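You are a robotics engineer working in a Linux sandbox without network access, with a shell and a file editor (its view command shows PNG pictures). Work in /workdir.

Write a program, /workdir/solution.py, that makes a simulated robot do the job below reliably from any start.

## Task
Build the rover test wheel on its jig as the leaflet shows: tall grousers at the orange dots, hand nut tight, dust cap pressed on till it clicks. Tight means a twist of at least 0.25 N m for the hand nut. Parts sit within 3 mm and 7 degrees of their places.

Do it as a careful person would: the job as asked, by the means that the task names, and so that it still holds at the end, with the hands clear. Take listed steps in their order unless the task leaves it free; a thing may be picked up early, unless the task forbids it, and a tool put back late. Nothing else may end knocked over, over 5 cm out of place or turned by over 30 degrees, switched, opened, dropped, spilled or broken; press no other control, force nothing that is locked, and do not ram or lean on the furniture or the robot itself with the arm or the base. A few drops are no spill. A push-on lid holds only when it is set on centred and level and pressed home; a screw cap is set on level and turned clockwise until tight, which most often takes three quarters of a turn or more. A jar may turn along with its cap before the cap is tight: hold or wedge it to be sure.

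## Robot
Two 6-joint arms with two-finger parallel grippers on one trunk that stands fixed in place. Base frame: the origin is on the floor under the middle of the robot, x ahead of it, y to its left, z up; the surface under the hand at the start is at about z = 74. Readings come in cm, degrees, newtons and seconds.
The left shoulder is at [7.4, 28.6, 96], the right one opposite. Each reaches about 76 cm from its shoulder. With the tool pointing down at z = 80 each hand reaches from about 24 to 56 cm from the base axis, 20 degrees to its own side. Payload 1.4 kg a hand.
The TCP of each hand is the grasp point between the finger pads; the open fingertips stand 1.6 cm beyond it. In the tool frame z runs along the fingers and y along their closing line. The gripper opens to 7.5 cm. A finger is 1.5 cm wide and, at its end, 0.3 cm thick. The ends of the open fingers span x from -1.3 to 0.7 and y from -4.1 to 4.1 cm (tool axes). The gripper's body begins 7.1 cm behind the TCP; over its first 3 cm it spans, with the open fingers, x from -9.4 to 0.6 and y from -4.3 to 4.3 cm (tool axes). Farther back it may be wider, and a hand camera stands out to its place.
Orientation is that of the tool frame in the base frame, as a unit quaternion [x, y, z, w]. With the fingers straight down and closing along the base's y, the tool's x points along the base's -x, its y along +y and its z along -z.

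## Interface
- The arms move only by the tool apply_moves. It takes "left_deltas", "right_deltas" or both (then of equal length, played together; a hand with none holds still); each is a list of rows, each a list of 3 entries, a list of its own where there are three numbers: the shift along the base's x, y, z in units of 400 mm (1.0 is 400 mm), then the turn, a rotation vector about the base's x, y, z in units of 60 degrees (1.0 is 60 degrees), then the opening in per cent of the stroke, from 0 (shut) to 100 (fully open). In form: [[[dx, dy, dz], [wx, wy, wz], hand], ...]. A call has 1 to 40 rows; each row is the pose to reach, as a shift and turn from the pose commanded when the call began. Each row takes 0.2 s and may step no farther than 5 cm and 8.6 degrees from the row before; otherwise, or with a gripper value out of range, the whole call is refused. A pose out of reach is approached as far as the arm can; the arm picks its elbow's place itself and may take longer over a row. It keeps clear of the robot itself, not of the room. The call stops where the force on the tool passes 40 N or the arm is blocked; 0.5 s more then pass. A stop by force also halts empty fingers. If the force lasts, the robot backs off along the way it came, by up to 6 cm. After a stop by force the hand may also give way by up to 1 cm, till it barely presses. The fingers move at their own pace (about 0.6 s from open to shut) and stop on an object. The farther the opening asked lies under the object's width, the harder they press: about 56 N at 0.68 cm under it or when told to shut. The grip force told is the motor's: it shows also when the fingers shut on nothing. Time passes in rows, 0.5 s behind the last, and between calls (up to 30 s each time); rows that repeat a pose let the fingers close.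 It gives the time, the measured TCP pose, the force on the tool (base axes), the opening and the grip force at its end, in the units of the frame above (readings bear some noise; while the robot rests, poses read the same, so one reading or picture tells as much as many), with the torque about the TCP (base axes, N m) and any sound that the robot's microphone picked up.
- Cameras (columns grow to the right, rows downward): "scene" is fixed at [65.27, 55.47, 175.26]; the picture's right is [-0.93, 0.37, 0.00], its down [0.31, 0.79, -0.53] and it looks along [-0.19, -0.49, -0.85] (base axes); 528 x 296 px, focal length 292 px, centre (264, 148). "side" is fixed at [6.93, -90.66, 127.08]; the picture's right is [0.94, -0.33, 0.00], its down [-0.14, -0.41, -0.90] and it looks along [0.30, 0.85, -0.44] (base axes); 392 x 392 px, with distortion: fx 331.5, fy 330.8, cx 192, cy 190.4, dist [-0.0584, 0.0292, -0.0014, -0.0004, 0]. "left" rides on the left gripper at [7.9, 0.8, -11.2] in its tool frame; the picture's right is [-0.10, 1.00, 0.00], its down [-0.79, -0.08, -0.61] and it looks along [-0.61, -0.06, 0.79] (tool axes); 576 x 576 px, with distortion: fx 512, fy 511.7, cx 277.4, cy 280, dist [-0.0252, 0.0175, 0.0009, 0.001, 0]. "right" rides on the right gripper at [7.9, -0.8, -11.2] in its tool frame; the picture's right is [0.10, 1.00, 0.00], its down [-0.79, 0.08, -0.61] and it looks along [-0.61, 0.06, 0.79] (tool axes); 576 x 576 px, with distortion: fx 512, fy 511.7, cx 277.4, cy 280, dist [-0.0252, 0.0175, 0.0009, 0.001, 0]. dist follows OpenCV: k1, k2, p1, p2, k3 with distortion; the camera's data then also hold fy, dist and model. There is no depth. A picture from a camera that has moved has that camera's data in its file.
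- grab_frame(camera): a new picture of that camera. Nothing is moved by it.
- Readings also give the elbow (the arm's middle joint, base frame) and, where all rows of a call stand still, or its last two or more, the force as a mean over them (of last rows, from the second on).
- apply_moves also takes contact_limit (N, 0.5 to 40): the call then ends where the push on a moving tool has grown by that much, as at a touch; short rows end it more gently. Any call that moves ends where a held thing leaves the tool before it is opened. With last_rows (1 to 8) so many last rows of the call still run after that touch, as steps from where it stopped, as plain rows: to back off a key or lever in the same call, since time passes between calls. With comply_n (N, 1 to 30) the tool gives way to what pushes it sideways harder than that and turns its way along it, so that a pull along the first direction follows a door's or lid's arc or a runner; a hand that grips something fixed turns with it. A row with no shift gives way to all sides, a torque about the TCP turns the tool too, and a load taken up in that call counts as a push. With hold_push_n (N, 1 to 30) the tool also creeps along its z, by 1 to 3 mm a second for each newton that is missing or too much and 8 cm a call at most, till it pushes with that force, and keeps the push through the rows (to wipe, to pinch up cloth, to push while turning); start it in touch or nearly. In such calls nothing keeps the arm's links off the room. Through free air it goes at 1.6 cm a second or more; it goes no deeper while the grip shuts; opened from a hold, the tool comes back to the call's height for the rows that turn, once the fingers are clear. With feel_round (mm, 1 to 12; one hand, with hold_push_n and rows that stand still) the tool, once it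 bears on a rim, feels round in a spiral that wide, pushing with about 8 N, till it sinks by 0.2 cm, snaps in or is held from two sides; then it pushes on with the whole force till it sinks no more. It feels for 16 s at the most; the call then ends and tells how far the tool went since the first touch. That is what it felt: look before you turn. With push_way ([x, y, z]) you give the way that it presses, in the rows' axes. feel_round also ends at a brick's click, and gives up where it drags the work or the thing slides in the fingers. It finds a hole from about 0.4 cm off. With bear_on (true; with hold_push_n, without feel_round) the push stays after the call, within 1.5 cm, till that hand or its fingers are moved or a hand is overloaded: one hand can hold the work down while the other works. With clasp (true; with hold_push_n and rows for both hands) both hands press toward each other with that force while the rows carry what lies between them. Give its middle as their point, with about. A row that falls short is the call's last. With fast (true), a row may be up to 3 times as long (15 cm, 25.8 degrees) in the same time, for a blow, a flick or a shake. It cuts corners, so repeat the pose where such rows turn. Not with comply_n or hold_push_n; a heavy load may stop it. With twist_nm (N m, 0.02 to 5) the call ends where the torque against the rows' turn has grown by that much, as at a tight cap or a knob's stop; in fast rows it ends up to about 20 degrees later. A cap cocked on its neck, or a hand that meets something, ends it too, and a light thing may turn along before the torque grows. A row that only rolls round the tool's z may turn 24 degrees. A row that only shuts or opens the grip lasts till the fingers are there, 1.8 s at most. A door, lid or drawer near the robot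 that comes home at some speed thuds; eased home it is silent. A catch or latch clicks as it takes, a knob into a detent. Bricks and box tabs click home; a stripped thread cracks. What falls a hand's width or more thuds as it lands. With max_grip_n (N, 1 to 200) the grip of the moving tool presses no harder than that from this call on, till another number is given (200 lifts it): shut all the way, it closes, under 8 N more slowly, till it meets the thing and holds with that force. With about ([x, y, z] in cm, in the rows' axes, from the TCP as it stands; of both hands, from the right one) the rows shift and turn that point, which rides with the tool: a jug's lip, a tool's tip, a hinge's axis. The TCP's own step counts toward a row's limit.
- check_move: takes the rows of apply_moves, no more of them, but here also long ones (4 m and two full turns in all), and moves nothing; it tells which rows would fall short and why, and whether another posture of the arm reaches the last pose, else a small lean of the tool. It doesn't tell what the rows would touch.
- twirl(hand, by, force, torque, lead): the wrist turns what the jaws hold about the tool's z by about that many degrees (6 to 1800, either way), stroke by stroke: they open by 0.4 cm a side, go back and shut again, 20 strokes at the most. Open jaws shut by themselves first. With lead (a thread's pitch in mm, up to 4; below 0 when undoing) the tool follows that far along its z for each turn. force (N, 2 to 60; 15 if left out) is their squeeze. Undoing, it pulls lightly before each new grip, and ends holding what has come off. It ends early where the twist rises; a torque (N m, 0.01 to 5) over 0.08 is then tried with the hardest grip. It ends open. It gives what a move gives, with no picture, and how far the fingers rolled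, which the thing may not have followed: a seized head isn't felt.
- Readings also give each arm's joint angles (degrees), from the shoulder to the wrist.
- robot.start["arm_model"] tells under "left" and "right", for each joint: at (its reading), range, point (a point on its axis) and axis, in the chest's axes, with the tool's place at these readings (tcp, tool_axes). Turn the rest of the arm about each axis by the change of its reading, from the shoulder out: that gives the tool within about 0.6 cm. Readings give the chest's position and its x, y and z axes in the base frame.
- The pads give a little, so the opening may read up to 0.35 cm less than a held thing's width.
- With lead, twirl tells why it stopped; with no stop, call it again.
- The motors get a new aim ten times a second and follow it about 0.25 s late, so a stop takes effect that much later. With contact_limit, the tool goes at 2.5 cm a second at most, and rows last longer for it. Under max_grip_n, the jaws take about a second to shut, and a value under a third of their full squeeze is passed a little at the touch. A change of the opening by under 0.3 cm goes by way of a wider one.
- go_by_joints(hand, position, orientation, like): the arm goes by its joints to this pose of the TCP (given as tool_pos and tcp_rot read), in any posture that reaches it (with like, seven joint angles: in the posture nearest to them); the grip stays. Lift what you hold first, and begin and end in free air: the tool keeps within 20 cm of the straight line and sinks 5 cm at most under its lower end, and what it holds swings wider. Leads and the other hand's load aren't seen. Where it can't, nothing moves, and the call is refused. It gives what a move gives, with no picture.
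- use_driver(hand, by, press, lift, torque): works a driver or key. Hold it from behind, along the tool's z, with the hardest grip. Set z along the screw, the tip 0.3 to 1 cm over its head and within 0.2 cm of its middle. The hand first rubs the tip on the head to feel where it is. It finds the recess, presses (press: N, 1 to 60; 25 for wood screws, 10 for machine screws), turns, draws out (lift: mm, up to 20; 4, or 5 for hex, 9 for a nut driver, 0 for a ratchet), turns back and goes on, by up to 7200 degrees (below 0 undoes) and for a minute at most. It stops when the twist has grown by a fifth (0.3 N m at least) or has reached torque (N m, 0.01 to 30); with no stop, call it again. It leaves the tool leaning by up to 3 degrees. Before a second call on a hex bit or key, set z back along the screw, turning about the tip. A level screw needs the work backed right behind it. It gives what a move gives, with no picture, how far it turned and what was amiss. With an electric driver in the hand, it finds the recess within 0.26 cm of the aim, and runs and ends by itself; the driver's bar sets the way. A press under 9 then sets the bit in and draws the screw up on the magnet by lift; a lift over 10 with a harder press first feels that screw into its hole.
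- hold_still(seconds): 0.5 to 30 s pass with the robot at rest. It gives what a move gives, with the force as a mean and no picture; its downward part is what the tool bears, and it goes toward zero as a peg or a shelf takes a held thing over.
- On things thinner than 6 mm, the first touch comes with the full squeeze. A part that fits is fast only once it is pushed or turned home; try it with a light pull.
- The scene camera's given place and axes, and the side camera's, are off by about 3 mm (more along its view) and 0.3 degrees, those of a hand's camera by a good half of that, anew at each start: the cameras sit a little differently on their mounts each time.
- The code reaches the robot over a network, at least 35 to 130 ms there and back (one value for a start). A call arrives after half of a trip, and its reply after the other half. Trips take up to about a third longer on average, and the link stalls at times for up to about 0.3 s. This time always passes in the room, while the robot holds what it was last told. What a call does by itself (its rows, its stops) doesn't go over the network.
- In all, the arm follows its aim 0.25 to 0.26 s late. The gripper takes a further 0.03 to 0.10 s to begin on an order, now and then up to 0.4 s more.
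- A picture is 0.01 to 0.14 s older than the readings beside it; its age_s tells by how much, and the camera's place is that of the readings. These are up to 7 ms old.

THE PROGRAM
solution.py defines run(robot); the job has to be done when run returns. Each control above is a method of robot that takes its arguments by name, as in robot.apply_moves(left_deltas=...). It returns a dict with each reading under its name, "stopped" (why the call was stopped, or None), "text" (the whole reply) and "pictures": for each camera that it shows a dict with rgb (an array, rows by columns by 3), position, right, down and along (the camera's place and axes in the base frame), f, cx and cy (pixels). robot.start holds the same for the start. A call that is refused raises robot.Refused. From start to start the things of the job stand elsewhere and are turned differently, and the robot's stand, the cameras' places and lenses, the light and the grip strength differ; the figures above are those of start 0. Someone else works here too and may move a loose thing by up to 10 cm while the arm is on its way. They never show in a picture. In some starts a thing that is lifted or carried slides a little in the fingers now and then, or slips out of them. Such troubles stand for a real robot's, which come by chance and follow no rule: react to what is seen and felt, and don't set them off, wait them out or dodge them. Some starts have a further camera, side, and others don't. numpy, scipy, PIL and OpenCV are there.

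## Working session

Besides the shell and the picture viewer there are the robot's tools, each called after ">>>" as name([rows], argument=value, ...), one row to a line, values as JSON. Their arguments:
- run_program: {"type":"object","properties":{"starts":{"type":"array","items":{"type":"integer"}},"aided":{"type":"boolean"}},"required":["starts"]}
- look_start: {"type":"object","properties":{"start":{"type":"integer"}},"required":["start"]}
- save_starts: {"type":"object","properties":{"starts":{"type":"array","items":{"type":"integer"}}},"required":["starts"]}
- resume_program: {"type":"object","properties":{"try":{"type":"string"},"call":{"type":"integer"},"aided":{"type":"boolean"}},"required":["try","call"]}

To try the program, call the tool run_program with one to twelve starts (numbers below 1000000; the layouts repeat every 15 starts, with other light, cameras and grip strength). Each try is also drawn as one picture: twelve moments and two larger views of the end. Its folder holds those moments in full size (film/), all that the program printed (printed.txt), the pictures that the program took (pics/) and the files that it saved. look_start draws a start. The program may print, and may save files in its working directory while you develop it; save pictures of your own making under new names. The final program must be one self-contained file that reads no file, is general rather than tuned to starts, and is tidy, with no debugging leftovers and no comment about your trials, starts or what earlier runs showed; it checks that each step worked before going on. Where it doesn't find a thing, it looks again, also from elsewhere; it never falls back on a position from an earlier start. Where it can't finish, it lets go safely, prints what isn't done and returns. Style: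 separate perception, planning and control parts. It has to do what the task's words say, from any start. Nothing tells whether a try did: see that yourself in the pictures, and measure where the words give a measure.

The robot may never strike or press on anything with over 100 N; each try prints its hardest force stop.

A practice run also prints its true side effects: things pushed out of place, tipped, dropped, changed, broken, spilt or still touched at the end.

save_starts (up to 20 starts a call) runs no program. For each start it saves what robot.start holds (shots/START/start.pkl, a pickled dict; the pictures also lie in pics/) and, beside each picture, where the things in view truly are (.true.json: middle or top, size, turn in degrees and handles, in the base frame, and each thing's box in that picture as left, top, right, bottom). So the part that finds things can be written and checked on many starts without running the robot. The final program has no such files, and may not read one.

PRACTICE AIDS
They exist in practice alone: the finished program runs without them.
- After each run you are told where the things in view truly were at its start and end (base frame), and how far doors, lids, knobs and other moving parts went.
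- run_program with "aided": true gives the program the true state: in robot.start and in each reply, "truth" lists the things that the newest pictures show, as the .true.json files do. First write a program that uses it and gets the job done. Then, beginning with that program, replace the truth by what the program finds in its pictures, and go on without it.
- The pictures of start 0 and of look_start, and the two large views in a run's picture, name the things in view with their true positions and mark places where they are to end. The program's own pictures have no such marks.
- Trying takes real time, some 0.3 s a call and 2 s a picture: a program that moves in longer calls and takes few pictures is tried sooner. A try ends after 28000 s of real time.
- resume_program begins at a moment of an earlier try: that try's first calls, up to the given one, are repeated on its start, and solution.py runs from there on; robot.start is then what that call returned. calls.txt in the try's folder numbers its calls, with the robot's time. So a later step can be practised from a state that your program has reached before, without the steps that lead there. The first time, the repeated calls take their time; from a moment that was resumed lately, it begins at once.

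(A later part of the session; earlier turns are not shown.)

```bash
cd /workdir; cat src/f_planning.py
```

```text
# ======================================================================================
# Planning: grips
# ======================================================================================

TILTS, LEANS = np.arange(-60, 46, 7.5), np.arange(-55, 41, 5.0)
GROUSER_GRIP_DEPTH = 1.8


class Grip:
    """A pinch of a part: the tool's pose in the part's frame, and the part's width there."""

    def __init__(self, point, heading, tilt, width, cost=0.0, frame=np.eye(4), press=0.0):
        """The pads meet over the point, with the fingertips down at its height.

        The hand leans by the tilt: below zero it points along the heading with its camera low.
        """
        tool = turn(Z, heading) @ turn(Y, tilt) @ DOWN
        pad, *tips = transform(tool, [PAD, (FINGER_FRONT, 0, 1.6), (FINGER[0][1], 0, 1.6)])
        lowest = min(tip[Z] for tip in tips)
        self.pose = inv(frame) @ shift(*np.subtract(point, (pad[X], pad[Y], lowest))) @ tool
        self.width, self.opening, self.press = width, max(width, HEAD_WIDTH) + 1.5, press
        self.cost = cost + abs(tilt + 20) / 80

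    def holds(self, opening):
        """Whether shut fingers that read this opening have the part between them."""
        return max(self.width - 0.55, 0.14) < opening < self.width + 0.35


def grips_for(shape, stance):
    """The ways to pinch a part that rests in this stance, but for those that its symmetries give."""
    length, height = shape.high[X], shape.high[Z]
    if shape is DRUM:
        return [Grip((4.7, 0, height - 1.7), heading, tilt, 1.4, cost)
                for heading, cost in ((180, 0.0), (0, 1.0)) for tilt in TILTS]
    if shape is COVER:
        return [Grip((0, 0, 0.5), heading, tilt, 4.76) for heading in range(0, 72, 18) for tilt in TILTS]
    if shape not in GROUSERS and stance == 1:
        return [Grip((share * height, 0, -0.7), heading, tilt, 2 * length, frame=ON_ITS_RIM)
                for share in (0.6, 0.75) for heading in (0, 180) for tilt in LEANS]
    if shape not in GROUSERS and stance == 2:
        return [Grip((0, 0, 0.2 - height), 0, tilt, 2 * length, frame=UPSIDE_DOWN) for tilt in LEANS]
    if shape not in GROUSERS:
        levels = {WASHER: ((-0.45, 0.0), (0.0, 1.0)), NUT: ((0.45, 0.0),)}.get(shape, ((0.2, 0.0),))
        return [Grip((0, 0, z), 0, tilt, 2 * length, cost) for z, cost in levels for tilt in TILTS]
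    if stance == 0:
        z = height - GROUSER_GRIP_DEPTH
        ways = [((0.2, 0, z), 0, HEAD_WIDTH, 0.4), ((0.2, 0, z), 180, HEAD_WIDTH, 0.2),
                ((length / 2, 0, z), 90, length, 0.0), ((length / 2, 0, z), -90, length, 0.0)]
        return [Grip(point, heading, tilt, width, cost) for point, heading, width, cost in ways for tilt in TILTS]
    grips = []
    for sign, tilt, along in itertools.product((1, -1), LEANS, (-1.5, 0.0, 1.5)):
        if stance == 1:
            grips.append(Grip((along, 0, length - 1.55), 90 - 90 * sign, tilt, BLADE_WIDTH, frame=turn(Y, -90)))
        else:
            grips.append(Grip((length / 2, along, -0.15), 90 * sign, tilt, length, frame=turn(X, 90), press=0.3))
    return grips


class Place:
    """A pose where a part is taken up or let go, and how far it has to move straight up from there."""

    def __init__(self, pose, rise, thing=None, seat=None, drop=0.0):
        self.pose, self.rise, self.thing, self.seat, self.drop = pose, rise, thing, seat, drop
        self.cost = (drop - seat.drops[0]) / 2 if seat else 0.0


class Transfer:
    """One pick and place. `taken` and `put` are the tool's poses in the frames of the two places."""

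    def __init__(self, cost, arm, grip, source, taken, target, put):
        self.cost, self.arm, self.grip = cost, arm, grip
        self.source, self.taken, self.target, self.put = source, taken, target, put

    @property
    def origin(self):
        """The part's pose before the transfer, turned as the grip has it."""
        return self.source.thing.pose @ self.taken @ inv(self.grip.pose)

    @property
    def twin(self):
        """The part's pose in the target's frame, turned as the grip has it."""
        return self.put @ inv(self.grip.pose)


# ======================================================================================
# Planning: room for the arms
# ======================================================================================

def least_distances(centres, radii, things, cap):
    """For each row of spheres, the least distance to any of the things, up to the cap."""
    flat, spans = centres.reshape(-1, 3), np.broadcast_to(radii, centres.shape[:2]).ravel()
    gaps = np.full(len(flat), float(cap))
    low = np.flatnonzero(flat[:, Z] - spans < MAT_Z + STUD_TOP + 2 + cap)
    for thing in things:
        corners = transform(thing.pose, thing.shape.corners)
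        near = low if corners[:, Z].max() < MAT_Z + STUD_TOP + 2 else np.arange(len(flat))
        for axis in (Y, X, Z):
            values, reach = flat[near, axis], spans[near] + cap
            near = near[(values > corners[:, axis].min() - reach) & (values < corners[:, axis].max() + reach)]
        if len(near):
            found = thing.shape.distance(transform(inv(thing.pose), flat[near])) - spans[near]
            gaps[near] = np.minimum(gaps[near], found)
    return gaps.reshape(centres.shape[:2]).min(1)


def ball_gaps(centres, radii, other_centres, other_radii):
    gaps = norm(centres[..., :, None, :] - other_centres[..., None, :, :], axis=-1)
    return (gaps - radii[:, None] - other_radii).min((-1, -2))


class Planner:
    """Finds poses, routes and transfers that the arms can reach with room to spare."""

    LEAST_SLACK, STAGING_COST = 3.0, 2.5
    CLUTTER_TOP = MAT_Z + 5.5
    LINK_RADII = np.concatenate([spheres[:, 3] for spheres in LINK_BALLS.values()])
    # Fingertips may come down to the floor; the rest of the hand keeps well off it.
    FLOOR_GRACE = np.where(HAND_SLIDES == 0, -0.3, np.where(HAND_BALLS[:, Z] > 0.5, 0.7, 0.1))

    def __init__(self, bench, arms):
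        self.bench, self.arms = bench, arms
        self.random = np.random.default_rng(0)
        self.shunned, self.least_room = [], 0.3

    def spheres(self, arm, joints, opening):
        """The centres of the spheres of the hand, of the links, and of the hand where the robot reads it to be."""
        frames = arm.chain.frames(joints)
        local = HAND_BALLS[:, :3] + (np.reshape(opening, (-1, 1)) * HAND_SLIDES)[..., None] * (0, 1, 0)
        links = [transform(frames[k], spheres[:, :3]) for k, spheres in LINK_BALLS.items()]
        return transform(arm.tool_at(joints), local), np.concatenate(links, 1), transform(frames[-1], local)

    def room(self, arm, joints, opening, ignore=(), held=None, other_arm=False, cap=1.5):
        """The least distance between the arm and all else, for each row of joints."""
        hand, links, as_read = self.spheres(arm, joints, opening)
        things = [thing for thing in self.bench.obstacles() if thing not in ignore]
        radii, body, own = HAND_BALLS[:, 3], HAND_SLIDES == 0, len(LINK_BALLS[1]) + len(LINK_BALLS[2]) - 1
        head = body & (HAND_BALLS[:, Z] > -13)
        gaps = [least_distances(hand, radii + 0.3 * body, things, cap),
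                least_distances(as_read, radii + 0.2 + 0.9 * body, [self.bench.platform], cap),
                least_distances(hand + self.FLOOR_GRACE[:, None] * (0, 0, 1), radii, self.bench.floors, cap),
                least_distances(links[:, 2:], self.LINK_RADII[2:] + 0.5, things + self.bench.floors, cap),
                2 * ball_gaps(hand[:, head], radii[head], links[:, :own], self.LINK_RADII[:own] + 1.0)]
        if held:
            points = transform(arm.tool_at(joints) @ held.pose, np.unique(held.shape.corners.round(), axis=0))
            gaps.append(least_distances(points, 0.3, things + self.bench.floors, cap))
        if other_arm:
            other = self.other(arm)
            theirs = np.concatenate(self.spheres(other, other.joints[None], other.opening)[:2], 1)[0]
            big = np.r_[radii, self.LINK_RADII]
            mine = np.concatenate([hand, links], 1)
            gaps.append(ball_gaps(mine[:, big > 0.6], big[big > 0.6], theirs[big > 0.6], big[big > 0.6] + 2.0))
        return np.min(gaps, axis=0)

    def other(self, arm):
        return next(other for other in self.arms if other is not arm)

    def pose_costs(self, arm, tools, opening, rises=(0.0,), ignore=(), held=None):
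        """What it costs to have the tool at each pose and straight above it; inf where it cannot be."""
        shape = tools.shape[:-2]
        tools, opening = tools.reshape(-1, 4, 4), np.broadcast_to(opening, shape).ravel()
        rises = np.broadcast_to(rises, shape + np.shape(rises)[-1:]).reshape(len(tools), -1)
        live = np.flatnonzero(tools[:, 2, 2] < -0.3)
        for side, pose in self.shunned:
            if side == arm.side:
                live = live[norm((tools[live] - pose)[:, :3] * (8, 8, 8, 1), axis=(1, 2)) > 3.5]
        raised = np.repeat(tools[live, None], rises.shape[1], 1)
        raised[..., 2, 3] += rises[live]
        joints = arm.joints_for(raised)
        slack = arm.chain.slack(joints).min(1)
        live, joints, slack = (values[slack > self.LEAST_SLACK] for values in (live, joints, slack))
        room = np.full(len(live), np.inf)
        for level in range(rises.shape[1]):
            rows = np.flatnonzero(room > self.least_room)
            for some in np.array_split(rows, 1 + len(rows) // 1000) if len(rows) else ():
                found = self.room(arm, joints[some, level], opening[live[some]], ignore, held)
                room[some] = np.minimum(room[some], found)
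        stretch = np.maximum(-30 - joints[:, 0, 2], 0)
        comfort = np.maximum(12 - slack, 0) / 10 + stretch / 15 + np.abs(joints[:, 0, 4:]) @ (1 / 150, 1 / 250)
        costs = np.full(len(tools), np.inf)
        costs[live] = np.where(room > self.least_room, comfort + np.maximum(1.0 - room, 0), np.inf)
        return costs.reshape(shape)

    def room_at(self, arm, tool, opening, ignore=()):
        """The room that the arm has with the tool at a pose; -inf if it does not reach there."""
        joints = arm.joints_for(tool[None])
        return self.room(arm, joints, opening, ignore)[0] if arm.chain.slack(joints)[0] > 1 else -np.inf

    def raised(self, arm, joints, height):
        """Joints that lift the tool by about this much, letting it tilt a little."""
        weights = np.array([1, 1, 1, 0.1, 0.1, 0.1])
        jacobian = arm.chain.jacobian(joints) * weights[:, None]
        up = np.r_[arm.chain.forward(joints)[2, :3], 0, 0, 0]
        step = np.linalg.solve(jacobian.T @ jacobian + 0.004 * np.eye(6), jacobian.T @ up)
        return joints + step * height

    def route(self, arm, goal, opening, ignore=()):
        """A smooth way to the goal joints, high over the parts, and the room along it."""
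        start, shares = arm.joints, np.linspace(0, 1, 41)[:, None]
        low, high = np.minimum(arm.chain.LOW + 2, start), np.maximum(arm.chain.HIGH - 2, start)
        low[2] = min(arm.chain.STRETCHED + 12, start[2])
        lifts = sorted(itertools.product((0, 5, 11, 18, 28), repeat=2), key=lambda pair: sum(pair) + max(pair))
        detours = [(self.raised(arm, start, a), self.raised(arm, goal, b)) for a, b in lifts]
        detours += [(self.raised(arm, start, 15) + self.random.normal(0, 18, 6),
                     self.raised(arm, goal, 15) + self.random.normal(0, 18, 6)) for _ in range(60)]
        best = None
        for count, (first, second) in enumerate(detours):
            path = np.clip((1 - shares) ** 3 * start + 3 * shares * (1 - shares) * ((1 - shares) * first + shares * second)
                           + shares ** 3 * goal, low, high)
            room = self.room(arm, path, opening, ignore, arm.held, other_arm=True, cap=4.0)
            tools = arm.tool_at(path)
            points = np.vstack([[PAD], transform(arm.held.pose, arm.held.shape.corners)]) if arm.held else [PAD]
            height = transform(tools, points)[..., Z].min(1) - self.CLUTTER_TOP
            ways = [np.maximum(norm(tools[:, :3, 3] - tools[k, :3, 3], axis=1) - 1, 0) for k in (0, -1)]
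            lack = [np.minimum(2.0, np.minimum(gap[0] + 0.25 * ways[0], gap[-1] + 0.25 * ways[1])) - gap
                    for gap in (room, height)]
            lack = max(lack[0].max(), 0.5 * lack[1].max())
            if best is None or lack < best[0] - 0.05:
                best = lack, path, room
            if best[0] < 0.2 or (count >= len(lifts) and best[0] < 0.8):
                break
        _, path, room = best
        if room.min() < min(room[0], room[-1], 0.5) - 0.25:
            raise Trouble(f"the {arm.side} arm has no free way")
        return path, room

    def viewpoints(self, arm, point, away, tilt=-10.0, heading=None):
        """Tool poses from which the camera sees the point from about this far away, best first."""
        bearing = math.degrees(math.atan2(*(point - arm.chain.base[:3, 3])[1::-1]))
        heading = bearing if heading is None else heading
        tools, costs = [], []
        for swing, lean, scale in itertools.product(range(-80, 81, 20), np.arange(-45, 31, 7.5), (0.7, 0.85, 1, 1.2)):
            tool = turn(Z, bearing + swing) @ turn(Y, lean) @ DOWN
            seen = transform(tool @ arm.camera, [unit(np.array([0, -0.3, 1])) * away * scale])[0]
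            tools.append(shift(*(point - seen)) @ tool)
            costs.append(abs(lean - tilt) / 20 + abs(wrap(bearing + swing - heading)) / 50 + 4 * abs(scale - 1))
        tools = np.array(tools)
        joints = arm.joints_for(tools)
        good = np.flatnonzero((arm.chain.slack(joints) > 6) & (tools[:, 2, 3] > self.CLUTTER_TOP + 3))
        if len(good):
            good = good[self.room(arm, joints[good], STROKE, held=arm.held, cap=4.0) > 3.0]
        return tools[good[np.argsort(np.array(costs)[good])]]

    def spread_out(self, arm, tools, count):
        """So many of the poses, as unlike in their joints as can be, in a short order."""
        joints, chosen = arm.joints_for(tools), [0]
        while len(chosen) < min(count, len(tools)):
            chosen.append(int(norm(joints[:, None] - joints[chosen], axis=2).min(1).argmax()))
        order = min(itertools.permutations(chosen[1:]),
                    key=lambda rest: np.abs(np.diff(joints[[0, *rest]], axis=0)).max(1).sum())
        return tools[[0, *order]]

    def look_before(self, arm, tool, thing):
        """A pose from which the open hand sees the thing well and gets to the grasp quickly."""
        options = [(abs(back - 6) / 4 + abs(up - 1.5) / 3 + abs(lean) / 15,
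                    shift(z=up) @ tool @ turn(Y, lean) @ shift(z=-back))
                   for back in (4.5, 6, 8, 11) for up in (0, 1.5, 3, 5) for lean in (0, -10, 10, -20, 20)]
        tools = np.array([pose for _, pose in options])
        # Seen from low down, a part does not show how it is turned.
        elevations = np.arcsin(unit((tools @ arm.camera)[:, :3, 3] - thing.middle)[:, Z]) / RAD
        costs = np.array([cost for cost, _ in options]) + np.maximum(35 - elevations, 0) / 8
        corners = transform(thing.pose, thing.shape.corners if thing.shape.radius < 5 else [thing.shape.middle])
        seen = transform(inv(tools @ arm.camera), corners)
        good = (seen[..., Y] / seen[..., Z] > -0.5).all(1) & (arm.chain.slack(arm.joints_for(tools)) > 4)
        if good.any():
            good[good] = self.room(arm, arm.joints_for(tools[good]), STROKE) > 1.2
        if good.any():
            return tools[good][costs[good].argmin()]
        views = self.viewpoints(arm, thing.middle, 24, heading=yaw_of(tool) + 180)
        if not len(views):
            raise Trouble(f"the {arm.side} hand cannot see the {thing.shape.name}")
        return views[0]

    def best_stroke(self):
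        """The arm and the grip that turn the nut farthest at one go, with its yaws before and after."""
        yaws, options = np.arange(0, 360, 4.0), []
        ignore = [self.bench.jig, *self.bench.find(NUT, self.bench.mounted)]
        for arm, grip in itertools.product(self.arms, grips_for(NUT, 0)):
            tools = shift(*self.bench.jig.pose[:3, 3]) @ turn(Z, yaws) @ grip.pose
            free = np.isfinite(self.pose_costs(arm, tools, grip.opening, (NUT_Z - 0.4, STUD_TOP + 1), ignore))
            runs = [np.cumprod(np.roll(free, -k - 1)[::-1]).sum() for k in range(len(yaws))]
            first, span = yaws[np.argmax(runs)], 4.0 * (max(runs) - 1)
            spare = max(4.0, (span - 140) / 2)
            options.append((min(span, 150) - 60 * grip.cost, arm, grip, first - spare, first - span + spare))
        _, arm, grip, first, last = max(options, key=lambda option: option[0])
        if first - last < 20:
            raise Trouble("no hand can turn the nut")
        return arm, grip, first, last

    # ----- transfers

    def free_spots(self, clear, ignore=()):
        """A few places on the mat that are this far from everything."""
        bench = self.bench
        points = bench.chart.points[::4, ::4].reshape(-1, 2)
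        points = points[bench.off_mat(points) < -3.5]
        things = [thing for thing in bench.things + bench.fittings if thing not in ignore]
        posts = np.stack([np.c_[points, np.full(len(points), MAT_Z + z)] for z in (0.2, 1.5, 4.0)], 1)
        room = least_distances(posts, 0.0, things, clear + 4)
        spots = []
        for wish in ((30, 0), (37, 17), (37, -17), (40, 32), (40, -32)):
            score = np.where(room > clear, room - 0.25 * norm(points - wish, axis=1), -np.inf)
            if np.isfinite(score.max()) and all(norm(points[score.argmax()] - spot) > 4 for spot in spots):
                spots.append(points[score.argmax()])
        return spots

    def stages(self, shape, stance, ignore=()):
        """Places on the mat where a part can be set down to be taken up anew."""
        return [Place(shift(x, y, MAT_Z) @ rest, 3.0)
                for x, y in self.free_spots(shape.radius + 1.5, ignore) for rest in shape.rests(stance, 20)]

    def place_costs(self, arm, shape, grips, places, ignore=()):
        """For each grip and place: the cost of the best of the part's symmetries, and the tool there."""
        local = shape.symmetries @ np.array([grip.pose for grip in grips])[:, None]
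        tools = np.array([place.pose for place in places])[:, None] @ local[:, None]
        rises = np.array([place.rise for place in places])[:, None, None] * (0, 0.4, 1)
        openings = np.array([grip.opening for grip in grips])[:, None, None]
        costs = self.pose_costs(arm, tools, openings, rises, ignore)
        return (costs.min(2) + [place.cost for place in places],
                local[np.arange(len(grips))[:, None], costs.argmin(2)])

    def blindness(self, arm, shape, places, tools):
        """The cost of a poor view of the seats: a hand that leans back hides them, and a low camera misjudges depth."""
        poses = np.array([place.pose for place in places])
        tools = poses @ tools
        sight = unit((tools @ arm.camera)[..., :3, 3] - transform(poses, [shape.middle])[:, 0])
        costs = np.maximum(4 * tools[..., Z, X] - 0.5, 0) + np.maximum(25 - np.arcsin(sight[..., Z]) / RAD, 0) / 8
        return costs * [place.seat is not None for place in places]

    def transfers(self, shape, stance, sources, targets, ignore=()):
        """The cheapest transfer from each source to each target; None where there is none."""
        table = [[None] * len(targets) for _ in sources]
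        for arm in self.arms if sources and targets else ():
            grips = grips_for(shape, stance)
            if sources[0].thing:
                found = [self.place_costs(arm, shape, grips, [source], [source.thing]) for source in sources]
                take, taken = (np.concatenate(part, 1) for part in zip(*found))
                usable = np.flatnonzero(np.isfinite(take).any(1))
                if not len(usable):
                    continue
                grips, take, taken = [grips[k] for k in usable], take[usable], taken[usable]
                give, put = self.place_costs(arm, shape, grips, targets, ignore)
            else:
                give, put = self.place_costs(arm, shape, grips, targets, ignore)
                usable = np.flatnonzero(np.isfinite(give).any(1))
                if not len(usable):
                    continue
                grips, give, put = [grips[k] for k in usable], give[usable], put[usable]
                take, taken = self.place_costs(arm, shape, grips, sources, ignore)
            own = np.array([grip.cost for grip in grips])
            blind = self.blindness(arm, shape, targets, put)
            totals = (take + own[:, None])[:, :, None] + (give + blind)[:, None, :]
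            for s, t in zip(*np.nonzero(np.isfinite(totals.min(0)))):
                g = totals[:, s, t].argmin()
                if table[s][t] is None or totals[g, s, t] < table[s][t].cost:
                    table[s][t] = Transfer(totals[g, s, t], arm, grips[g], sources[s], taken[g, s],
                                           targets[t], put[g, t])
        return table

    def by_stages(self, source, targets):
        """The first transfer of the cheapest way over one or two stages, and that way's cost."""
        shape, ignore = source.thing.shape, [source.thing]
        stance = shape.stance_of(source.pose)
        upright = self.stages(shape, 0, ignore)
        onward = costs_of(self.transfers(shape, 0, upright, targets, ignore), targets).min(1, initial=np.inf)
        upright, onward = [place for place, cost in zip(upright, onward) if cost < np.inf], onward[onward < np.inf]
        first = self.transfers(shape, stance, [source], upright, ignore)[0]
        totals = costs_of([first], upright)[0] + onward + self.STAGING_COST
        if totals.min(initial=np.inf) == np.inf and upright:
            # A round part that is upside down goes by way of its rim.
            halfway = stance if shape in GROUSERS else min(stance, 1)
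            between = self.stages(shape, halfway, ignore)
            second = costs_of(self.transfers(shape, halfway, between, upright, ignore), upright)
            first = self.transfers(shape, stance, [source], between, ignore)[0]
            totals = costs_of([first], between)[0] + (second + onward).min(1) + 2 * self.STAGING_COST
        return (first[totals.argmin()], totals.min()) if totals.min(initial=np.inf) < np.inf else (None, np.inf)

    def toward(self, seats):
        """The next pick and place that brings a loose part toward one of these seats, or None."""
        shape, jig = seats[0].shape, self.bench.jig.pose
        targets = [Place(shift(z=drop) @ jig @ seat.pose, seat.clear - drop, seat=seat, drop=drop)
                   for seat in seats for drop in seat.drops]
        sources = [Place(thing.pose, 4.0, thing=thing) for thing in self.bench.find(shape)]
        upright = [source for source in sources if shape.stance_of(source.pose) == 0]
        table = self.transfers(shape, 0, upright, targets)
        costs = costs_of(table, targets)
        pairs = zip(*linear_sum_assignment(np.minimum(costs, 2 * self.STAGING_COST + 1)))
        direct = min((table[s][t] for s, t in pairs if table[s][t]), key=lambda move: move.cost, default=None)
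        if direct and direct.cost < self.STAGING_COST + 1.5:
            return direct
        for source in sorted(sources, key=lambda source: source not in upright):
            staged, cost = self.by_stages(source, targets)
            if staged:
                return direct if direct and direct.cost < cost else staged
        return direct

    def clearing(self, shape):
        """A pick and place that takes a small part away from beside a part of this shape, or None."""
        pairs = [(norm(thing.middle - other.middle) - shape.radius, other) for thing in self.bench.find(shape)
                 for other in self.bench.loose if other is not thing and other.shape.colour]
        for _, other in sorted((pair for pair in pairs if pair[0] < 8), key=lambda pair: pair[0]):
            stance = other.shape.stance_of(other.pose)
            moves = self.transfers(other.shape, stance, [Place(other.pose, 4.0, thing=other)],
                                   self.stages(other.shape, stance), [other])[0]
            if any(moves):
                return min(filter(None, moves), key=lambda move: move.cost)
        return None

    def shun(self, move):
        """Keeps later transfers away from the tool pose at which this one has failed."""
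        pose = move.target.pose @ move.put if move.arm.held else move.source.thing.pose @ move.taken
        self.shunned.append((move.arm.side, pose))

    def refuge(self, move):
        """A pose at which the held part of a failed transfer can be set down."""
        shape = move.source.thing.shape
        places = self.stages(shape, shape.stance_of(move.origin)) if shape.colour else []
        if places:
            costs, tools = self.place_costs(move.arm, shape, [move.grip], places)
            costs = costs[0] + [distance(place.pose, move.origin) / 50 for place in places]
            if np.isfinite(costs.min()):
                return places[costs.argmin()].pose @ tools[0, costs.argmin()] @ inv(move.grip.pose)
        return move.origin

    def resting_tool(self, arm, grip, goal):
        """The tool pose that sets the held part down at the goal, as nearly level as the room allows."""
        corners = arm.held.shape.corners
        for share in (0.0, 0.3, 0.6, 1.0):
            tool = blend(goal @ inv(arm.held.pose), goal @ grip.pose, share)
            gap = transform(tool @ arm.held.pose, corners)[:, Z].min() - transform(goal, corners)[:, Z].min()
            tool = shift(z=-gap) @ tool
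            if self.room_at(arm, tool, grip.opening) > -0.3:
                return tool
        return shift(z=max((tool - goal @ grip.pose)[Z, 3], 0.0)) @ goal @ grip.pose

    def next_transfer(self, seats):
        """The next pick and place on the way to one of these seats, with less room if need be; or None."""
        shape = seats[0].shape
        move = self.toward(seats)
        if move is None and self.shunned:
            self.shunned = []
            move = self.toward(seats)
        usual = self.least_room
        for self.least_room in (0.05, -0.2):
            move = move or self.toward(seats) or self.clearing(shape)
        self.least_room = usual
        return move


class Lookout:
    """Picks camera poses that show the bench bit by bit, and then again from other sides."""

    def __init__(self, planner):
        self.points = planner.bench.zone_points(2.0, MAT_Z + 1.5)
        options = [self.options(planner, arm) for arm in planner.arms]
        self.arms = np.repeat(planner.arms, [len(tools) for tools, _, _ in options])
        self.tools, self.joints, self.sees = (np.concatenate(part) for part in zip(*options))
        self.fresh = np.ones(len(self.tools))

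    def options(self, planner, arm):
        """An arm's poses over the bench, their joints, and which points each shows clear of the fingers."""
        grid = itertools.product(range(-80, 81, 10), (18, 24, 30, 36, 42), (98, 107), range(-60, 61, 30), (-10, 5, 20))
        foot = shift(*arm.chain.base[:2, 3])
        tools = np.array([foot @ turn(Z, bearing) @ shift(reach, 0, z) @ turn(Z, heading) @ turn(Y, tilt) @ DOWN
                          for bearing, reach, z, heading, tilt in grid])
        tools = tools[(arm.chain.slack(arm.joints_for(tools)) > 6) & (tools[:, Y, 3] * SIDES[arm.side] > -10)]
        tools = tools[planner.room(arm, arm.joints_for(tools), STROKE, cap=4.0) > 3.0]
        view = arm.first_view
        clear = np.pad(~view.blocked()[1:-1, 1:-1], 1)
        margins = cv2.distanceTransform(np.uint8(clear), cv2.DIST_L2, 3)
        local = transform(inv(tools @ arm.camera), self.points)
        margins = view.sample(margins, view.project(transform(view.pose, local)))
        return tools, arm.joints_for(tools), (margins * local[..., Z] / view.focal[0] > 2.8) & (norm(local, axis=2) < 50)

    def tour(self, place=None):
        """Arms and their poses, without end; they look round the place at first, if one is given."""
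        need = np.ones(len(self.points))
        if place is not None:
            need += 50 * np.exp(-(norm(self.points[:, :2] - place[:2], axis=1) / 10) ** 2)
        same_arm = np.ones(len(self.tools), bool)
        while True:
            ways = norm(self.joints - [arm.joints for arm in self.arms], axis=1) + 500 * ~same_arm
            best = int(np.argmax(self.sees @ need * self.fresh / (1 + ways / 400)))
            same_arm = self.arms == self.arms[best]
            need[self.sees[best]] *= 0.08
            self.fresh *= 1 - 0.8 * same_arm * np.exp(-(norm(self.joints - self.joints[best], axis=1) / 25) ** 2)
            yield self.arms[best], self.tools[best]


def costs_of(table, targets):
    return np.reshape([move.cost if move else np.inf for row in table for move in row], (len(table), len(targets)))
```

```bash
cd /workdir; cat src/e_bench.py
```

```text
# ======================================================================================
# Perception: where the hands truly are
# ======================================================================================

class Calibration:
    """A Kalman filter over the errors of both arms' readings and over the jig's place.

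    An arm's error is made of joint offsets, the joints' sag under weight, the way the hand is
    mounted, a drift that holds only near the posture in which it was seen, and the place of its foot.
    """

    OFFSET, SAG, MOUNT, DRIFT, FOOT = (np.arange(6) + 6 * k for k in range(5))
    FIRST = {"left": 0, "right": 30}
    JIG = np.arange(60, 63)
    DRIFT_SIGMA, DRIFT_RANGE = np.array([0.12, 0.08, 0.09, 0.15, 0.15, 0.15]), 25.0
    SIGMA = np.r_[0.8, 0.8, 0.8, 3.0, 2.2, 2.5, 0.01, 0.05, 0.05, 0.3, 0.3, 0.3, [0.1] * 3, [0.3] * 3,
                  DRIFT_SIGMA, [0.25] * 3, 0.3, 0.4, 0.05]

    def __init__(self, readings, jig_pose):
        self.chains = {side: Kinematics(side, readings) for side in SIDES}
        self.seen_at = {side: np.zeros(6) for side in SIDES}
        # With the hand pointing down before the shoulder, its position is read nearly right, whatever the offsets.
        chain, rest = self.chains["left"], np.array([0, 0, 0, 90.0, 0, 0])
        shifts = chain.forward(rest)[:3, :3] @ chain.jacobian(rest)[:3]
        causes = np.diag(self.SIGMA)
        causes[np.ix_(self.FOOT[:3], self.OFFSET)] = -shifts * self.SIGMA[self.OFFSET]
        self.arm_covariance = causes @ causes.T
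        self.covariance = block_diag(self.arm_covariance, self.arm_covariance, np.diag([1.0, 1.0, 8.0]) ** 2)
        arm = np.zeros(len(self.SIGMA))
        arm[self.SAG], arm[self.FOOT] = (0, 0.04, 0.05, 0.45, 0.6, 0.5), (0, 0, -0.1, 0, -0.75, 0)
        self.state = np.r_[arm, arm, jig_pose[:2, 3], yaw_of(jig_pose)]

    @property
    def jig_pose(self):
        x, y, yaw = self.state[self.JIG]
        return shift(x, y, MAT_Z) @ turn(Z, yaw)

    def entries(self, side):
        return slice(self.FIRST[side], self.FIRST[side] + len(self.SIGMA))

    def memory(self, side, joints):
        return np.exp(-norm(joints - self.seen_at[side], axis=-1, keepdims=True) / self.DRIFT_RANGE)

    def joint_errors(self, side, joints, load):
        state = self.state[self.FIRST[side]:]
        return (state[self.OFFSET] + state[self.SAG] * self.chains[side].gravity(joints, load)
                + state[self.DRIFT] * self.memory(side, joints))

    def mount(self, side):
        return nudge(self.state[self.FIRST[side] + self.MOUNT])

    def foot(self, side):
        base = self.chains[side].base
        return base @ nudge(self.state[self.FIRST[side] + self.FOOT]) @ inv(base)

    def tool(self, side, joints, load):
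        """The true tool pose at these joint readings."""
        true = joints + self.joint_errors(side, joints, load)
        return self.foot(side) @ self.chains[side].forward(true) @ self.mount(side)

    def joints(self, side, tool, load):
        """The joint readings at which the tool is truly at this pose."""
        true = self.chains[side].inverse(inv(self.foot(side)) @ tool @ inv(self.mount(side)))
        return true - self.joint_errors(side, true - self.joint_errors(side, true, load), load)

    def move_on(self, side, joints):
        """Lets the drift fade on the way to a new posture."""
        drift, keep = self.FIRST[side] + self.DRIFT, 0.95 * self.memory(side, joints)[0]
        self.state[drift] *= keep
        self.covariance[drift] *= keep
        self.covariance[:, drift] *= keep
        self.covariance[drift, drift] += (1 - keep ** 2) * self.DRIFT_SIGMA ** 2
        self.seen_at[side] = joints

    def sensitivity(self, view, pose, on_jig):
        """How a part at this pose seems to move in the view with each entry of the state."""
        chain = self.chains[view.side]
        jacobian = chain.jacobian(view.joints + self.joint_errors(view.side, view.joints, view.load))
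        tool = np.hstack([jacobian, jacobian * chain.gravity(view.joints, view.load), np.eye(6), jacobian,
                          adjoint(inv(view.tool) @ chain.base)])
        rows = np.zeros((6, len(self.state)))
        rows[:, self.entries(view.side)] = -adjoint(inv(pose) @ view.tool) @ tool
        if on_jig:
            rows[:, self.JIG] = adjoint(inv(pose) @ shift(*self.jig_pose[:3, 3]))[:, [0, 1, 5]]
        return rows

    def spread(self, view, pose, on_jig=False):
        rows = self.sensitivity(view, pose, on_jig)
        return rows @ self.covariance @ rows.T

    def place(self, view):
        """Gives a hand camera's view its true pose."""
        view.set_tool(self.tool(view.side, view.joints, view.load))

    def learn(self, view, fit, expected, slack, on_jig):
        """Takes in the fit of a part that lies at the expected pose, give or take the slack."""
        relative, seat = inv(view.pose) @ fit.pose, inv(self.jig_pose) @ expected
        rows = self.sensitivity(view, expected, on_jig)
        noise = inv(fit.information + np.eye(6) * 1e-4) + np.diag([0.02] * 3 + [0.04] * 3) ** 2 + slack
        surprise = offset(inv(expected) @ fit.pose)
        note("    surprise", surprise @ inv(rows @ self.covariance @ rows.T + noise) @ surprise)
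        if surprise @ inv(rows @ self.covariance @ rows.T + noise) @ surprise > 60:
            # The filter has been too sure of this arm.
            entries = self.entries(view.side)
            self.covariance[entries, entries] += 0.1 * self.arm_covariance
        gain = self.covariance @ rows.T @ inv(rows @ self.covariance @ rows.T + noise)
        before = self.state.copy()
        for _ in range(3):
            expected = self.jig_pose @ seat if on_jig else expected
            surprise = offset(inv(expected) @ view.pose @ relative) + rows @ (self.state - before)
            self.state = before + gain @ surprise
            self.place(view)
        self.covariance -= gain @ rows @ self.covariance
        fit.pose = view.pose @ relative


class HandView(View):
    """A picture from a hand's camera, with the fingers in it."""

    def __init__(self, picture, side, joints, camera, opening, load):
        super().__init__(picture)
        self.side, self.joints, self.camera, self.opening, self.load = side, joints, camera, opening, load
        self.last_row = int(0.74 * self.size[1])
        self.set_tool(self.pose @ inv(camera))

    def set_tool(self, tool):
        self.tool, self.pose = tool, tool @ self.camera
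        self.hand = [Thing(shape, tool @ shift(y=sign * self.opening / 2)) for sign, shape in FINGERS.items()]


def camera_on_hand(view):
    """The camera's true pose in the tool frame, from the open fingertips in its picture; or None."""
    view.hand = []
    fit = Fit(view, FINGERTIPS, view.tool, spread_of([0.2] * 3 + [0.1] * 3), radii=(12, 8, 5, 3, 2, 2))
    view.set_tool(view.tool)
    return inv(fit.pose) @ view.pose if fit.support > 0.65 else None


# ======================================================================================
# Perception: the bench
# ======================================================================================

def fixture(name, solid, seat=None):
    return Thing(Shape(name, [solid]), np.eye(4), seat)


class Bench:
    """All that is known to stand before the robot. The mat and its fittings go with the jig."""

    MAT_X, MAT_Y = (-21.5, 12.5), (-46.0, 46.0)

    def __init__(self, jig_pose):
        self.jig = Thing(JIG, jig_pose, seat=np.eye(4))
        self.mounted, self.loose = [], []
        x, y = jig_pose[:2, 3]
        self.chart = Chart((x - 32, x + 17), (y - 58, y + 58))
        self.floors = [fixture("mat", box(self.MAT_X, self.MAT_Y, (-6, 0)), shift()),
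                       fixture("table", box((10, 130), (-90, 90), (60, TABLE_Z)))]
        self.holders = Thing(HOLDERS, jig_pose, seat=np.eye(4))
        self.post = fixture("washer's post", prism([(1.1, 0), (1.1, WASHER_POST), (0.4, WASHER_POST + 0.7)]),
                            shift(7.5, -18.5))
        self.fittings = [self.holders, self.post]
        backdrop = Convex([(x, y, z) for x, z in ((13.2, -5), (13.2, 8), (30, 27), (70, 27), (70, -5)) for y in (-80, 80)])
        self.platform = fixture("robot's platform", box((-10, 16.2), (-43.3, 43.3), (79.8, 86.2)))
        self.furniture = [fixture("leaflet and tray", backdrop, shift()), self.platform,
                          fixture("robot's mast", box((-9, -1), (-4, 4), (86, 180)))]
        self.set_jig(jig_pose)

    def set_jig(self, pose):
        for thing in self.wheel + self.floors + self.fittings + self.furniture:
            if thing.seat is not None:
                thing.pose = pose @ thing.seat

    @property
    def wheel(self):
        return [self.jig, *self.mounted]

    @property
    def landmark(self):
        """The topmost large part on the jig."""
        return [thing for thing in self.wheel if thing.shape in (JIG, DRUM, COVER)][-1]

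    @property
    def things(self):
        return self.wheel + self.loose

    def obstacles(self):
        return self.things + self.fittings + self.furniture

    def find(self, shape, among=None):
        return [thing for thing in (self.loose if among is None else among) if thing.shape is shape]

    def forget(self, thing):
        self.loose = [other for other in self.loose if other is not thing]

    def seat_pose(self, seat):
        """Where a seat is; a grouser's goes with the drum, which has some play."""
        if seat.shape not in GROUSERS:
            return self.jig.pose @ seat.pose
        drum = self.find(DRUM, self.mounted)[0]
        mouth = drum.pose @ inv(drum.seat) @ shift(z=GROUSER_HALF) @ seat.pose
        return shift(*mouth[:3, 3]) @ turn(Z, yaw_of(mouth)) @ shift(z=-GROUSER_HALF)

    def off_mat(self, points):
        """How far points lie beyond the mat's edge; below zero for those over the mat."""
        local = (np.asarray(points)[..., :2] - self.jig.pose[:2, 3]) @ self.jig.pose[:2, :2]
        low, high = np.transpose([self.MAT_X, self.MAT_Y])
        return np.maximum(low - local, local - high).max(-1)

    def perches(self, shape):
        """The wide parts on which a fallen part of this shape may rest, each with the height of its top."""
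        return [(thing, thing.pose[Z, 3] + PERCHES[thing.shape]) for thing in self.things
                if thing.shape in PERCHES and thing.shape is not shape]

    def floors_behind(self, view, pixel, fallen):
        """The heights of the floors on which a small part seen at this pixel may rest."""
        beyond = self.off_mat(view.point_at(pixel, MAT_Z + 1.5))
        floors = [z for z, possible in ((MAT_Z, beyond < 3), (TABLE_Z, beyond > -3)) if possible]
        return floors + [z for thing, z in self.perches(None)
                         if fallen and norm((view.point_at(pixel, z + 0.8) - thing.middle)[:2]) < 10.5]

    def can_rest(self, thing, floor):
        if floor != TABLE_Z:
            return self.off_mat(thing.middle) < 0.7
        return self.off_mat(transform(thing.pose, thing.shape.corners)).min() > -0.7 and self.off_mat(thing.middle) < 6

    def zone_points(self, spacing, z):
        """Points over the mat and over the strip of table before it and beside it."""
        step = round(spacing / self.chart.step)
        points = self.chart.points[::step, ::step].reshape(-1, 2)
        points = points[(self.off_mat(points) < 5) & (points[:, X] < self.jig.pose[X, 3] + self.MAT_X[1])]
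        return np.c_[points, np.full(len(points), z)]

    def zone(self, view):
        """The pixels in which loose parts are looked for."""
        mask = np.zeros(view.image.shape[:2], np.uint8)
        for z in (TABLE_Z, MAT_Z + 3):
            pixels = view.project(self.zone_points(0.25, z))
            mask[tuple(pixels[view.contains(pixels)].astype(int).T[::-1])] = 1
        return (cv2.dilate(mask, np.ones((15, 15), np.uint8)) > 0) | view.covered(thing for thing, _ in self.perches(None))


class Eyes:
    """Keeps the calibration and the bench up to date from pictures."""

    COLOURED = {"orange": (TALL,), "blue": (SHORT,), "yellow": (SPACER, CAP), "red": (NUT,)}
    # How far a part on the jig may lie from its seat: across, up, tilt and yaw.
    PLAY = {JIG: (0.01, 0.01, 0.01, 0.01), DRUM: (0.05, 0.08, 0.4, 2.0), COVER: (0.05, 0.08, 0.4, 2.0)}

    def __init__(self, calibration, bench):
        self.calibration, self.bench = calibration, bench
        # Parts of these shapes may have fallen: they may lie any way up, on other parts or against them.
        self.fallen = set()

    def reseat(self):
        self.bench.set_jig(self.calibration.jig_pose)

    def radii(self, view, shape, pose, spread):
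        """Search radii, in pixels, that fall from what the spread allows to the finest."""
        sigma = math.sqrt(np.trace(spread[:3, :3]) + np.trace(spread[3:, 3:]) * (shape.radius * RAD) ** 2)
        first = np.clip(1.5 * sigma * view.focal[0] / distance(pose, view.pose), 5, 20)
        return (*np.geomspace(first, 2, 3 + int(first / 5)), 2)

    def fit(self, view, shape, guess, slack, others=(), on_jig=False):
        spread = slack + self.calibration.spread(view, guess, on_jig)
        return Fit(view, shape, guess, spread, others, self.radii(view, shape, guess, spread))

    def sight_jig(self, view):
        """Finds the bare jig, however far off the readings are, and learns from it."""
        jig, slack = self.bench.jig, spread_of([0.01] * 6)
        x, y = jig.pose[:2, 3]
        spread = self.calibration.spread(view, jig.pose, True)
        guesses = [jig.pose]
        if np.trace(spread[:3, :3]) > 0.5 ** 2:
            places = guess_flat(view, JIG, Chart((x - 16, x + 16), (y - 16, y + 16)), MAT_Z, count=1)
            yaws = np.arange(0, 72, 12) if spread[5, 5] > 5 ** 2 else [yaw_of(jig.pose)]
            guesses += [pose @ turn(Z, wrap(yaw, 72)) for _, pose in places for yaw in yaws]
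        fits = [Fit(view, JIG, guess, spread, radii=(14, 10, 7, 5, 3, 2, 2)) for guess in guesses]
        best = persist(view, max(fits, key=lambda fit: fit.count), spread, (), 0.9)
        note("  jig", best.support, best.seen)
        if best.support < 0.82 or best.seen < 0.35:
            return False
        if spread[5, 5] > 5 ** 2:
            best.pose = JIG.turned_like(best.pose, jig.pose)
            self.calibration.state[Calibration.JIG[2]] = yaw_of(best.pose)
        self.calibration.learn(view, best, self.calibration.jig_pose, slack, True)
        self.reseat()
        return True

    def sight_holders(self, view, held=()):
        """Learns from the holders, if the view shows enough of them."""
        self.reseat()
        pose, slack = self.bench.jig.pose, spread_of([0.04] * 6)
        spread = slack + self.calibration.spread(view, pose, True)
        fit = Fit(view, HOLDERS, pose, spread, self.bench.things + list(held), (16, 11, 7, 5, 3, 2, 2))
        if fit.support > 0.7 and fit.count > 70:
            self.calibration.learn(view, fit, pose, slack, True)
            self.reseat()
        note("  holders", fit.support, fit.count, offset(inv(pose) @ fit.pose))

    def sight_wheel(self, view, held=()):
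        """Fits the topmost large part on the jig and learns from it. Gives the part, or None."""
        self.reseat()
        thing = self.bench.landmark
        slack = level_spread(thing.shape, thing.pose, *self.PLAY[thing.shape])
        others = [other for other in self.bench.things if other is not thing] + list(held)
        fit = self.fit(view, thing.shape, thing.pose, slack, others, True)
        least = 20 if fit.support > 0.7 else 60
        fit = persist(view, fit, slack + 9 * self.calibration.spread(view, thing.pose, True), others, 0.7)
        note("  wheel", fit.support, fit.count, least)
        if fit.support < 0.7 or fit.count < least:
            return None
        self.calibration.learn(view, fit, thing.pose, slack, True)
        self.reseat()
        thing.pose = fit.pose
        return thing

    def leaning(self, view, shape, guess, others):
        """The fit of a part that may lean on something, begun from a rough guess."""
        spread = level_spread(shape, guess, 1.5, 1.0, 20.0, 20.0) + self.calibration.spread(view, guess)
        fit = Fit(view, shape, guess, spread, others, (14, 10, 7, 5, 3, 2, 2))
        fit = persist(view, fit, spread, others, 0.9, swing=min(50 / shape.radius, 15))
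        # It cannot lie lower than the floor, so it is that much nearer to the camera.
        thing = Thing(shape, fit.pose)
        floor = MAT_Z if self.bench.off_mat(thing.middle) < -shape.radius else TABLE_Z
        sunk, sight = floor - transform(fit.pose, shape.corners)[:, Z].min(), view.pose[:3, 3] - thing.middle
        fit.pose = shift(*sight * max(sunk, 0) / sight[Z]) @ fit.pose
        fit.support *= 1 - np.clip(sunk - 0.5, 0, 1)
        return fit

    def spot_flat(self, view, shape, chart=None):
        """The best fit of a loose drum, cover or washer in the view, or None."""
        bench, chart = self.bench, chart or self.bench.chart
        others = [thing for thing in bench.things if thing.shape is not shape or thing.seat is not None]
        guesses = rough = [pose for _, pose in guess_flat(view, shape, chart, MAT_Z, others)]
        if shape is WASHER:
            raised = [pose for _, pose in guess_flat(view, shape, chart, MAT_Z + WASHER_POST, others)]
            guesses = ([pose for pose in guesses if distance(pose, bench.post.pose) > 2.8]
                       + [pose for pose in raised if distance(pose, bench.post.pose) < 2.5])
        known = [thing.pose for thing in bench.find(shape)]
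        fits = [self.fit(view, shape, pose, level_spread(shape, pose, 0.4, 0.05, 0.1, 4.0), others)
                for pose in guesses + known if bench.off_mat(pose[:3, 3]) < 2]
        fit = max(fits, key=lambda fit: fit.count * fit.support, default=None)
        if fit and fit.support > 0.25:
            slack = level_spread(shape, fit.guess, 1.0, 0.05, 0.1, 8.0)
            fits.append(persist(view, fit, slack + self.calibration.spread(view, fit.guess), others, 0.7))
        if shape in self.fallen and not any(fit.seen > 0.3 and fit.support > 0.8 for fit in fits):
            for thing, z in bench.perches(shape):
                around = Chart(thing.middle[X] + np.array([-14, 14]), thing.middle[Y] + np.array([-14, 14]))
                rough = rough + [pose for _, pose in guess_flat(view, shape, around, z, count=2)]
            leaning = [self.leaning(view, shape, pose, others) for pose in rough + known if bench.off_mat(pose[:3, 3]) < 6]
            fits += [fit for fit in leaning if fit.support > (0.78 if shape is WASHER else 0.6)]
        fits = [fit for fit in fits if fit.seen > 0.3 and fit.support > (0.7 if shape is WASHER else 0.45)]
        return max(fits, key=lambda fit: fit.support * math.sqrt(fit.seen), default=None)

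    def learn_level(self, view, fit):
        """Learns from a part that lies flat on the mat, if it is large and shows well."""
        if fit.shape is WASHER or fit.shape in self.fallen or fit.support < 0.7:
            return
        expected = shift(*fit.pose[:2, 3], MAT_Z) @ turn(Z, yaw_of(fit.pose))
        self.calibration.learn(view, fit, expected, level_spread(fit.shape, expected, 5, 0.03, 0.05, 20), False)

    def field(self, view, colour):
        """Where a colour shows that is not that of the wheel."""
        bench = self.bench
        hiding = bench.wheel + bench.find(DRUM)
        if self.fallen.intersection(self.COLOURED[colour]):
            hiding = ([thing for thing in hiding if thing.shape.colour] + [bench.jig] * (colour == "blue")
                      + [Thing(DOTS, thing.pose) for thing in bench.find(DRUM, hiding)])
        others = [thing for thing in bench.loose if thing.shape.colour not in (colour, None)]
        return colour_field(view, colour, hiding, [*others, bench.holders])

    def rate(self, view, field, fit, floor, trust=1.0):
        """How well a fit explains a blob, its quality from 0 to 1, and the part; None if it will not do."""
        thing = Thing(fit.shape, fit.pose)
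        hits, misses = agreement(view, field, thing)
        if fit.support < 0.55 or hits < 0.5 or misses > 0.3 * hits or not self.bench.can_rest(thing, floor):
            return None
        # A grouser's outline may fit either way round; what was seen before tips the balance.
        if fit.shape in GROUSERS and any(map(thing.resembles, self.bench.loose)):
            trust *= 1.4
        return trust * fit.count * fit.support / (1 + fit.error), fit.support * fit.seen, thing

    def explain(self, view, shapes, field, blob, others):
        """The part that explains a coloured blob best, with a quality from 0 to 1; or None."""
        bench, pixel, fallen = self.bench, np.argwhere(blob).mean(0)[::-1], self.fallen.intersection(shapes)
        # From close by, a part's size in the picture may tell its height better than the arm's readings do.
        close = blob.sum() > 2500
        doubt = 5 if close else 1
        sigma = math.sqrt(doubt * self.calibration.spread(view, shift(*view.point_at(pixel, MAT_Z + 1.5)))[Z, Z])
        lifts = sigma * np.array([0, -1, 1, -2, 2] if close and sigma > 0.2 else [0])
        others = [*others, bench.holders] + [thing for thing in bench.things
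                                             if thing.seat is not None or thing.shape not in shapes]
        rests = [Thing(shape, pose) for shape in shapes for stance in range(len(shape.stances))
                 if stance == 0 or shape in GROUSERS or shape in fallen for pose in shape.rests(stance, 15)]
        options, rough = [], []
        for floor in bench.floors_behind(view, pixel, fallen):
            guesses = guess_coloured(view, rests, field, blob, floor + lifts, 12 if close or fallen else 5)
            rough += [(guess, floor) for guess in guesses[:2]]
            for guess in guesses:
                slack = level_spread(guess.shape, guess.pose, 0.3, 0.05, 0.3, 10.0)
                spread = slack + doubt * self.calibration.spread(view, guess.pose)
                fit = Fit(view, guess.shape, guess.pose, spread, others, (8, 6, 4, 2.5, 2) if close else (6, 4, 2.5, 2))
                options.append(self.rate(view, field, fit, floor))
        if blob.sum() > 500 and not any(option and option[1] > 0.8 for option in options):
            rough += [(thing, MAT_Z) for thing in bench.loose if norm(view.project([thing.middle])[0] - pixel) < 40]
            options += [self.rate(view, field, self.leaning(view, guess.shape, guess.pose, others), floor, 0.8)
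                        for guess, floor in rough if guess.shape in fallen]
        return max(filter(None, options), key=lambda option: option[0], default=(None,))[1:] or None

    def spot_coloured(self, view, colour, field):
        """The loose parts of a colour that the view shows, each with the quality of its fit."""
        field, found = field.copy(), []
        count, labels = cv2.connectedComponents(np.uint8(field > 0))
        for label in np.unique(labels[self.bench.zone(view) & (labels > 0)]):
            blob, others = labels == label, []
            while 120 < blob.sum() < 40000:
                best = self.explain(view, self.COLOURED[colour], field, blob, others)
                if best is None:
                    break
                found.append(best)
                others.append(best[1])
                covered = view.covered(others[-1:], 2)
                field[covered] = 0
                rest = cv2.morphologyEx(np.uint8(blob & ~covered), cv2.MORPH_OPEN, np.ones((5, 5), np.uint8)) > 0
                blob = rest if rest.sum() < 0.9 * blob.sum() else rest & False
        return found

    def take_stock(self, views, wanted):
        """Finds the wanted loose parts, given as a count for each shape, in views of the whole bench."""
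        bench = self.bench
        bench.loose = []
        for shape in (DRUM, COVER, WASHER):
            fits = [(self.spot_flat(view, shape), view) for view in views if wanted[shape]]
            fits = [(fit, view) for fit, view in fits if fit]
            if fits:
                fit, view = max(fits, key=lambda pair: pair[0].support * math.sqrt(pair[0].seen))
                bench.loose.append(Thing(shape, fit.pose))
        for colour, shapes in self.COLOURED.items():
            if not any(wanted[shape] for shape in shapes):
                continue
            fields = [self.field(view, colour) for view in views]
            options = []
            for view, field in zip(views, fields):
                for quality, thing in self.spot_coloured(view, colour, field):
                    votes = np.sum([agreement(v, f, thing) for v, f in zip(views, fields)], axis=0)
                    options.append((quality + (votes[0] - 2 * votes[1]) / (votes.sum() + 0.5), thing))
            for score, thing in sorted(options, key=lambda option: -option[0]):
                alone = all(norm(thing.middle - other.middle) > 2.2 for other in bench.loose if other.shape.colour)
                if score > 0.6 and alone and len(bench.find(thing.shape)) < wanted[thing.shape]:
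                    bench.loose.append(thing)

    def refresh(self, view, colour):
        """Brings the loose parts of a colour up to date with a view. Gives those that it shows."""
        bench, shown = self.bench, []
        field = self.field(view, colour)
        found = [thing for quality, thing in self.spot_coloured(view, colour, field) if quality > 0.5]
        for thing in [thing for thing in bench.loose if thing.shape.colour == colour]:
            twins = [new for new in found if new.shape is thing.shape and norm(new.middle - thing.middle) < 2]
            hits, misses = agreement(view, field, thing)
            if twins:
                thing.pose = thing.shape.turned_like(twins[0].pose, thing.pose)
                found.remove(twins[0])
                shown.append(thing)
            elif misses > 0.25 and misses > 4 * hits:
                bench.forget(thing)
        bench.loose += found
        return shown + found

    def sight_kind(self, view, shape, near=None):
        """Brings the loose parts of a shape up to date. Gives those that the view shows."""
        if shape.colour:
            return self.refresh(view, shape.colour)
        chart = None if near is None else Chart(near[X] + np.array([-24, 24]), near[Y] + np.array([-24, 24]))
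        fit = self.spot_flat(view, shape, chart)
        if fit is None:
            return []
        self.learn_level(view, fit)
        if not self.bench.find(shape):
            self.bench.loose.append(Thing(shape, fit.pose))
        thing = self.bench.find(shape)[0]
        thing.pose = shape.turned_like(fit.pose, thing.pose)
        return [thing]

    def sight_held(self, view, held):
        """Measures where a part, given in the tool frame, sits in the fingers. Tells whether it could."""
        pinch = shift(*PAD)
        slack = spread_of((0.25, 0.1, 0.25, 1.0, 3.0, 2.0), inv(held.pose) @ pinch)

        def attempt(slide, radii=(12, 8, 5, 3, 2, 2)):
            guess = view.tool @ pinch @ slide @ inv(pinch) @ held.pose
            return Fit(view, held.shape, guess, slack, self.bench.wheel, radii)

        best = attempt(np.eye(4))
        if best.support < 0.8:
            wide = attempt(np.eye(4), (20, 14, 9, 6, 4, 3, 2, 2))
            best = wide if wide.support > best.support + 0.03 else best
            down = -view.tool[2, :3]
            slides = [shift(*(down * drop)) @ turn(Y, swing) for drop in (0, 0.6) for swing in (-20, -10, 0, 10, 20)]
            slid = max(map(attempt, slides), key=lambda fit: fit.count * fit.support)
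            best = slid if slid.support > best.support + 0.15 else best
        note("  held", round(best.support, 2), best.count, offset(inv(view.tool @ held.pose) @ best.pose))
        if best.support < 0.45 or best.count < 20:
            return None
        held.pose = inv(view.tool) @ best.pose
        return best

    def sight_seated(self, view, thing, highest):
        """How far over its seat a part on the jig stands, up to the highest; None if it does not show."""
        shape, others = thing.shape, [other for other in self.bench.things if other is not thing]
        slack = level_spread(shape, thing.pose, 0.07, 0.3, 1.0, 2.0)
        fits = [self.fit(view, shape, shift(z=lift) @ thing.pose, slack, others, True)
                for lift in np.arange(0, highest + 0.3, 0.5)]
        fits = [fit for fit in fits if norm((fit.pose - thing.pose)[:2, 3]) < 0.4]
        best = max(fits, key=lambda fit: fit.count * fit.support ** 2, default=None)
        note("  seated", shape.name, best and (round(best.support, 2), best.count, offset(inv(thing.pose) @ best.pose)))
        if best is None or best.support < 0.55 or best.count < 15:
            return 0.0 if shape in GROUSERS and self.is_flush(view, thing) else None
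        return (best.pose - thing.pose)[Z, 3]

    def is_flush(self, view, grouser):
        """Whether a grouser's colour shows in the mouth of its slot, and not above it."""
        end = np.vstack([np.linspace((0.17, -0.55, 0), (0.17, 0.55, 0), 8),
                         np.linspace((0.8, 0, 0), (grouser.shape.high[X] - 0.2, 0, 0), 8)])
        colour, shares = cv2.dilate(np.uint8(view.coloured(grouser.shape.colour)), np.ones((3, 3), np.uint8)), []
        for z in (GROUSER_HALF - 0.05, GROUSER_HALF + 0.6):
            points = end + (0, 0, z)
            pixels = view.project(transform(grouser.pose, points))
            shown = view.contains(pixels) & in_sight(view.pose[:3, 3], grouser, points, [*view.hand, self.bench.jig], 0.05)
            if shown.sum() < 8:
                return False
            shares.append(view.sample(colour, pixels[None, shown]).mean())
        return shares[0] > 0.55 > shares[1]
```

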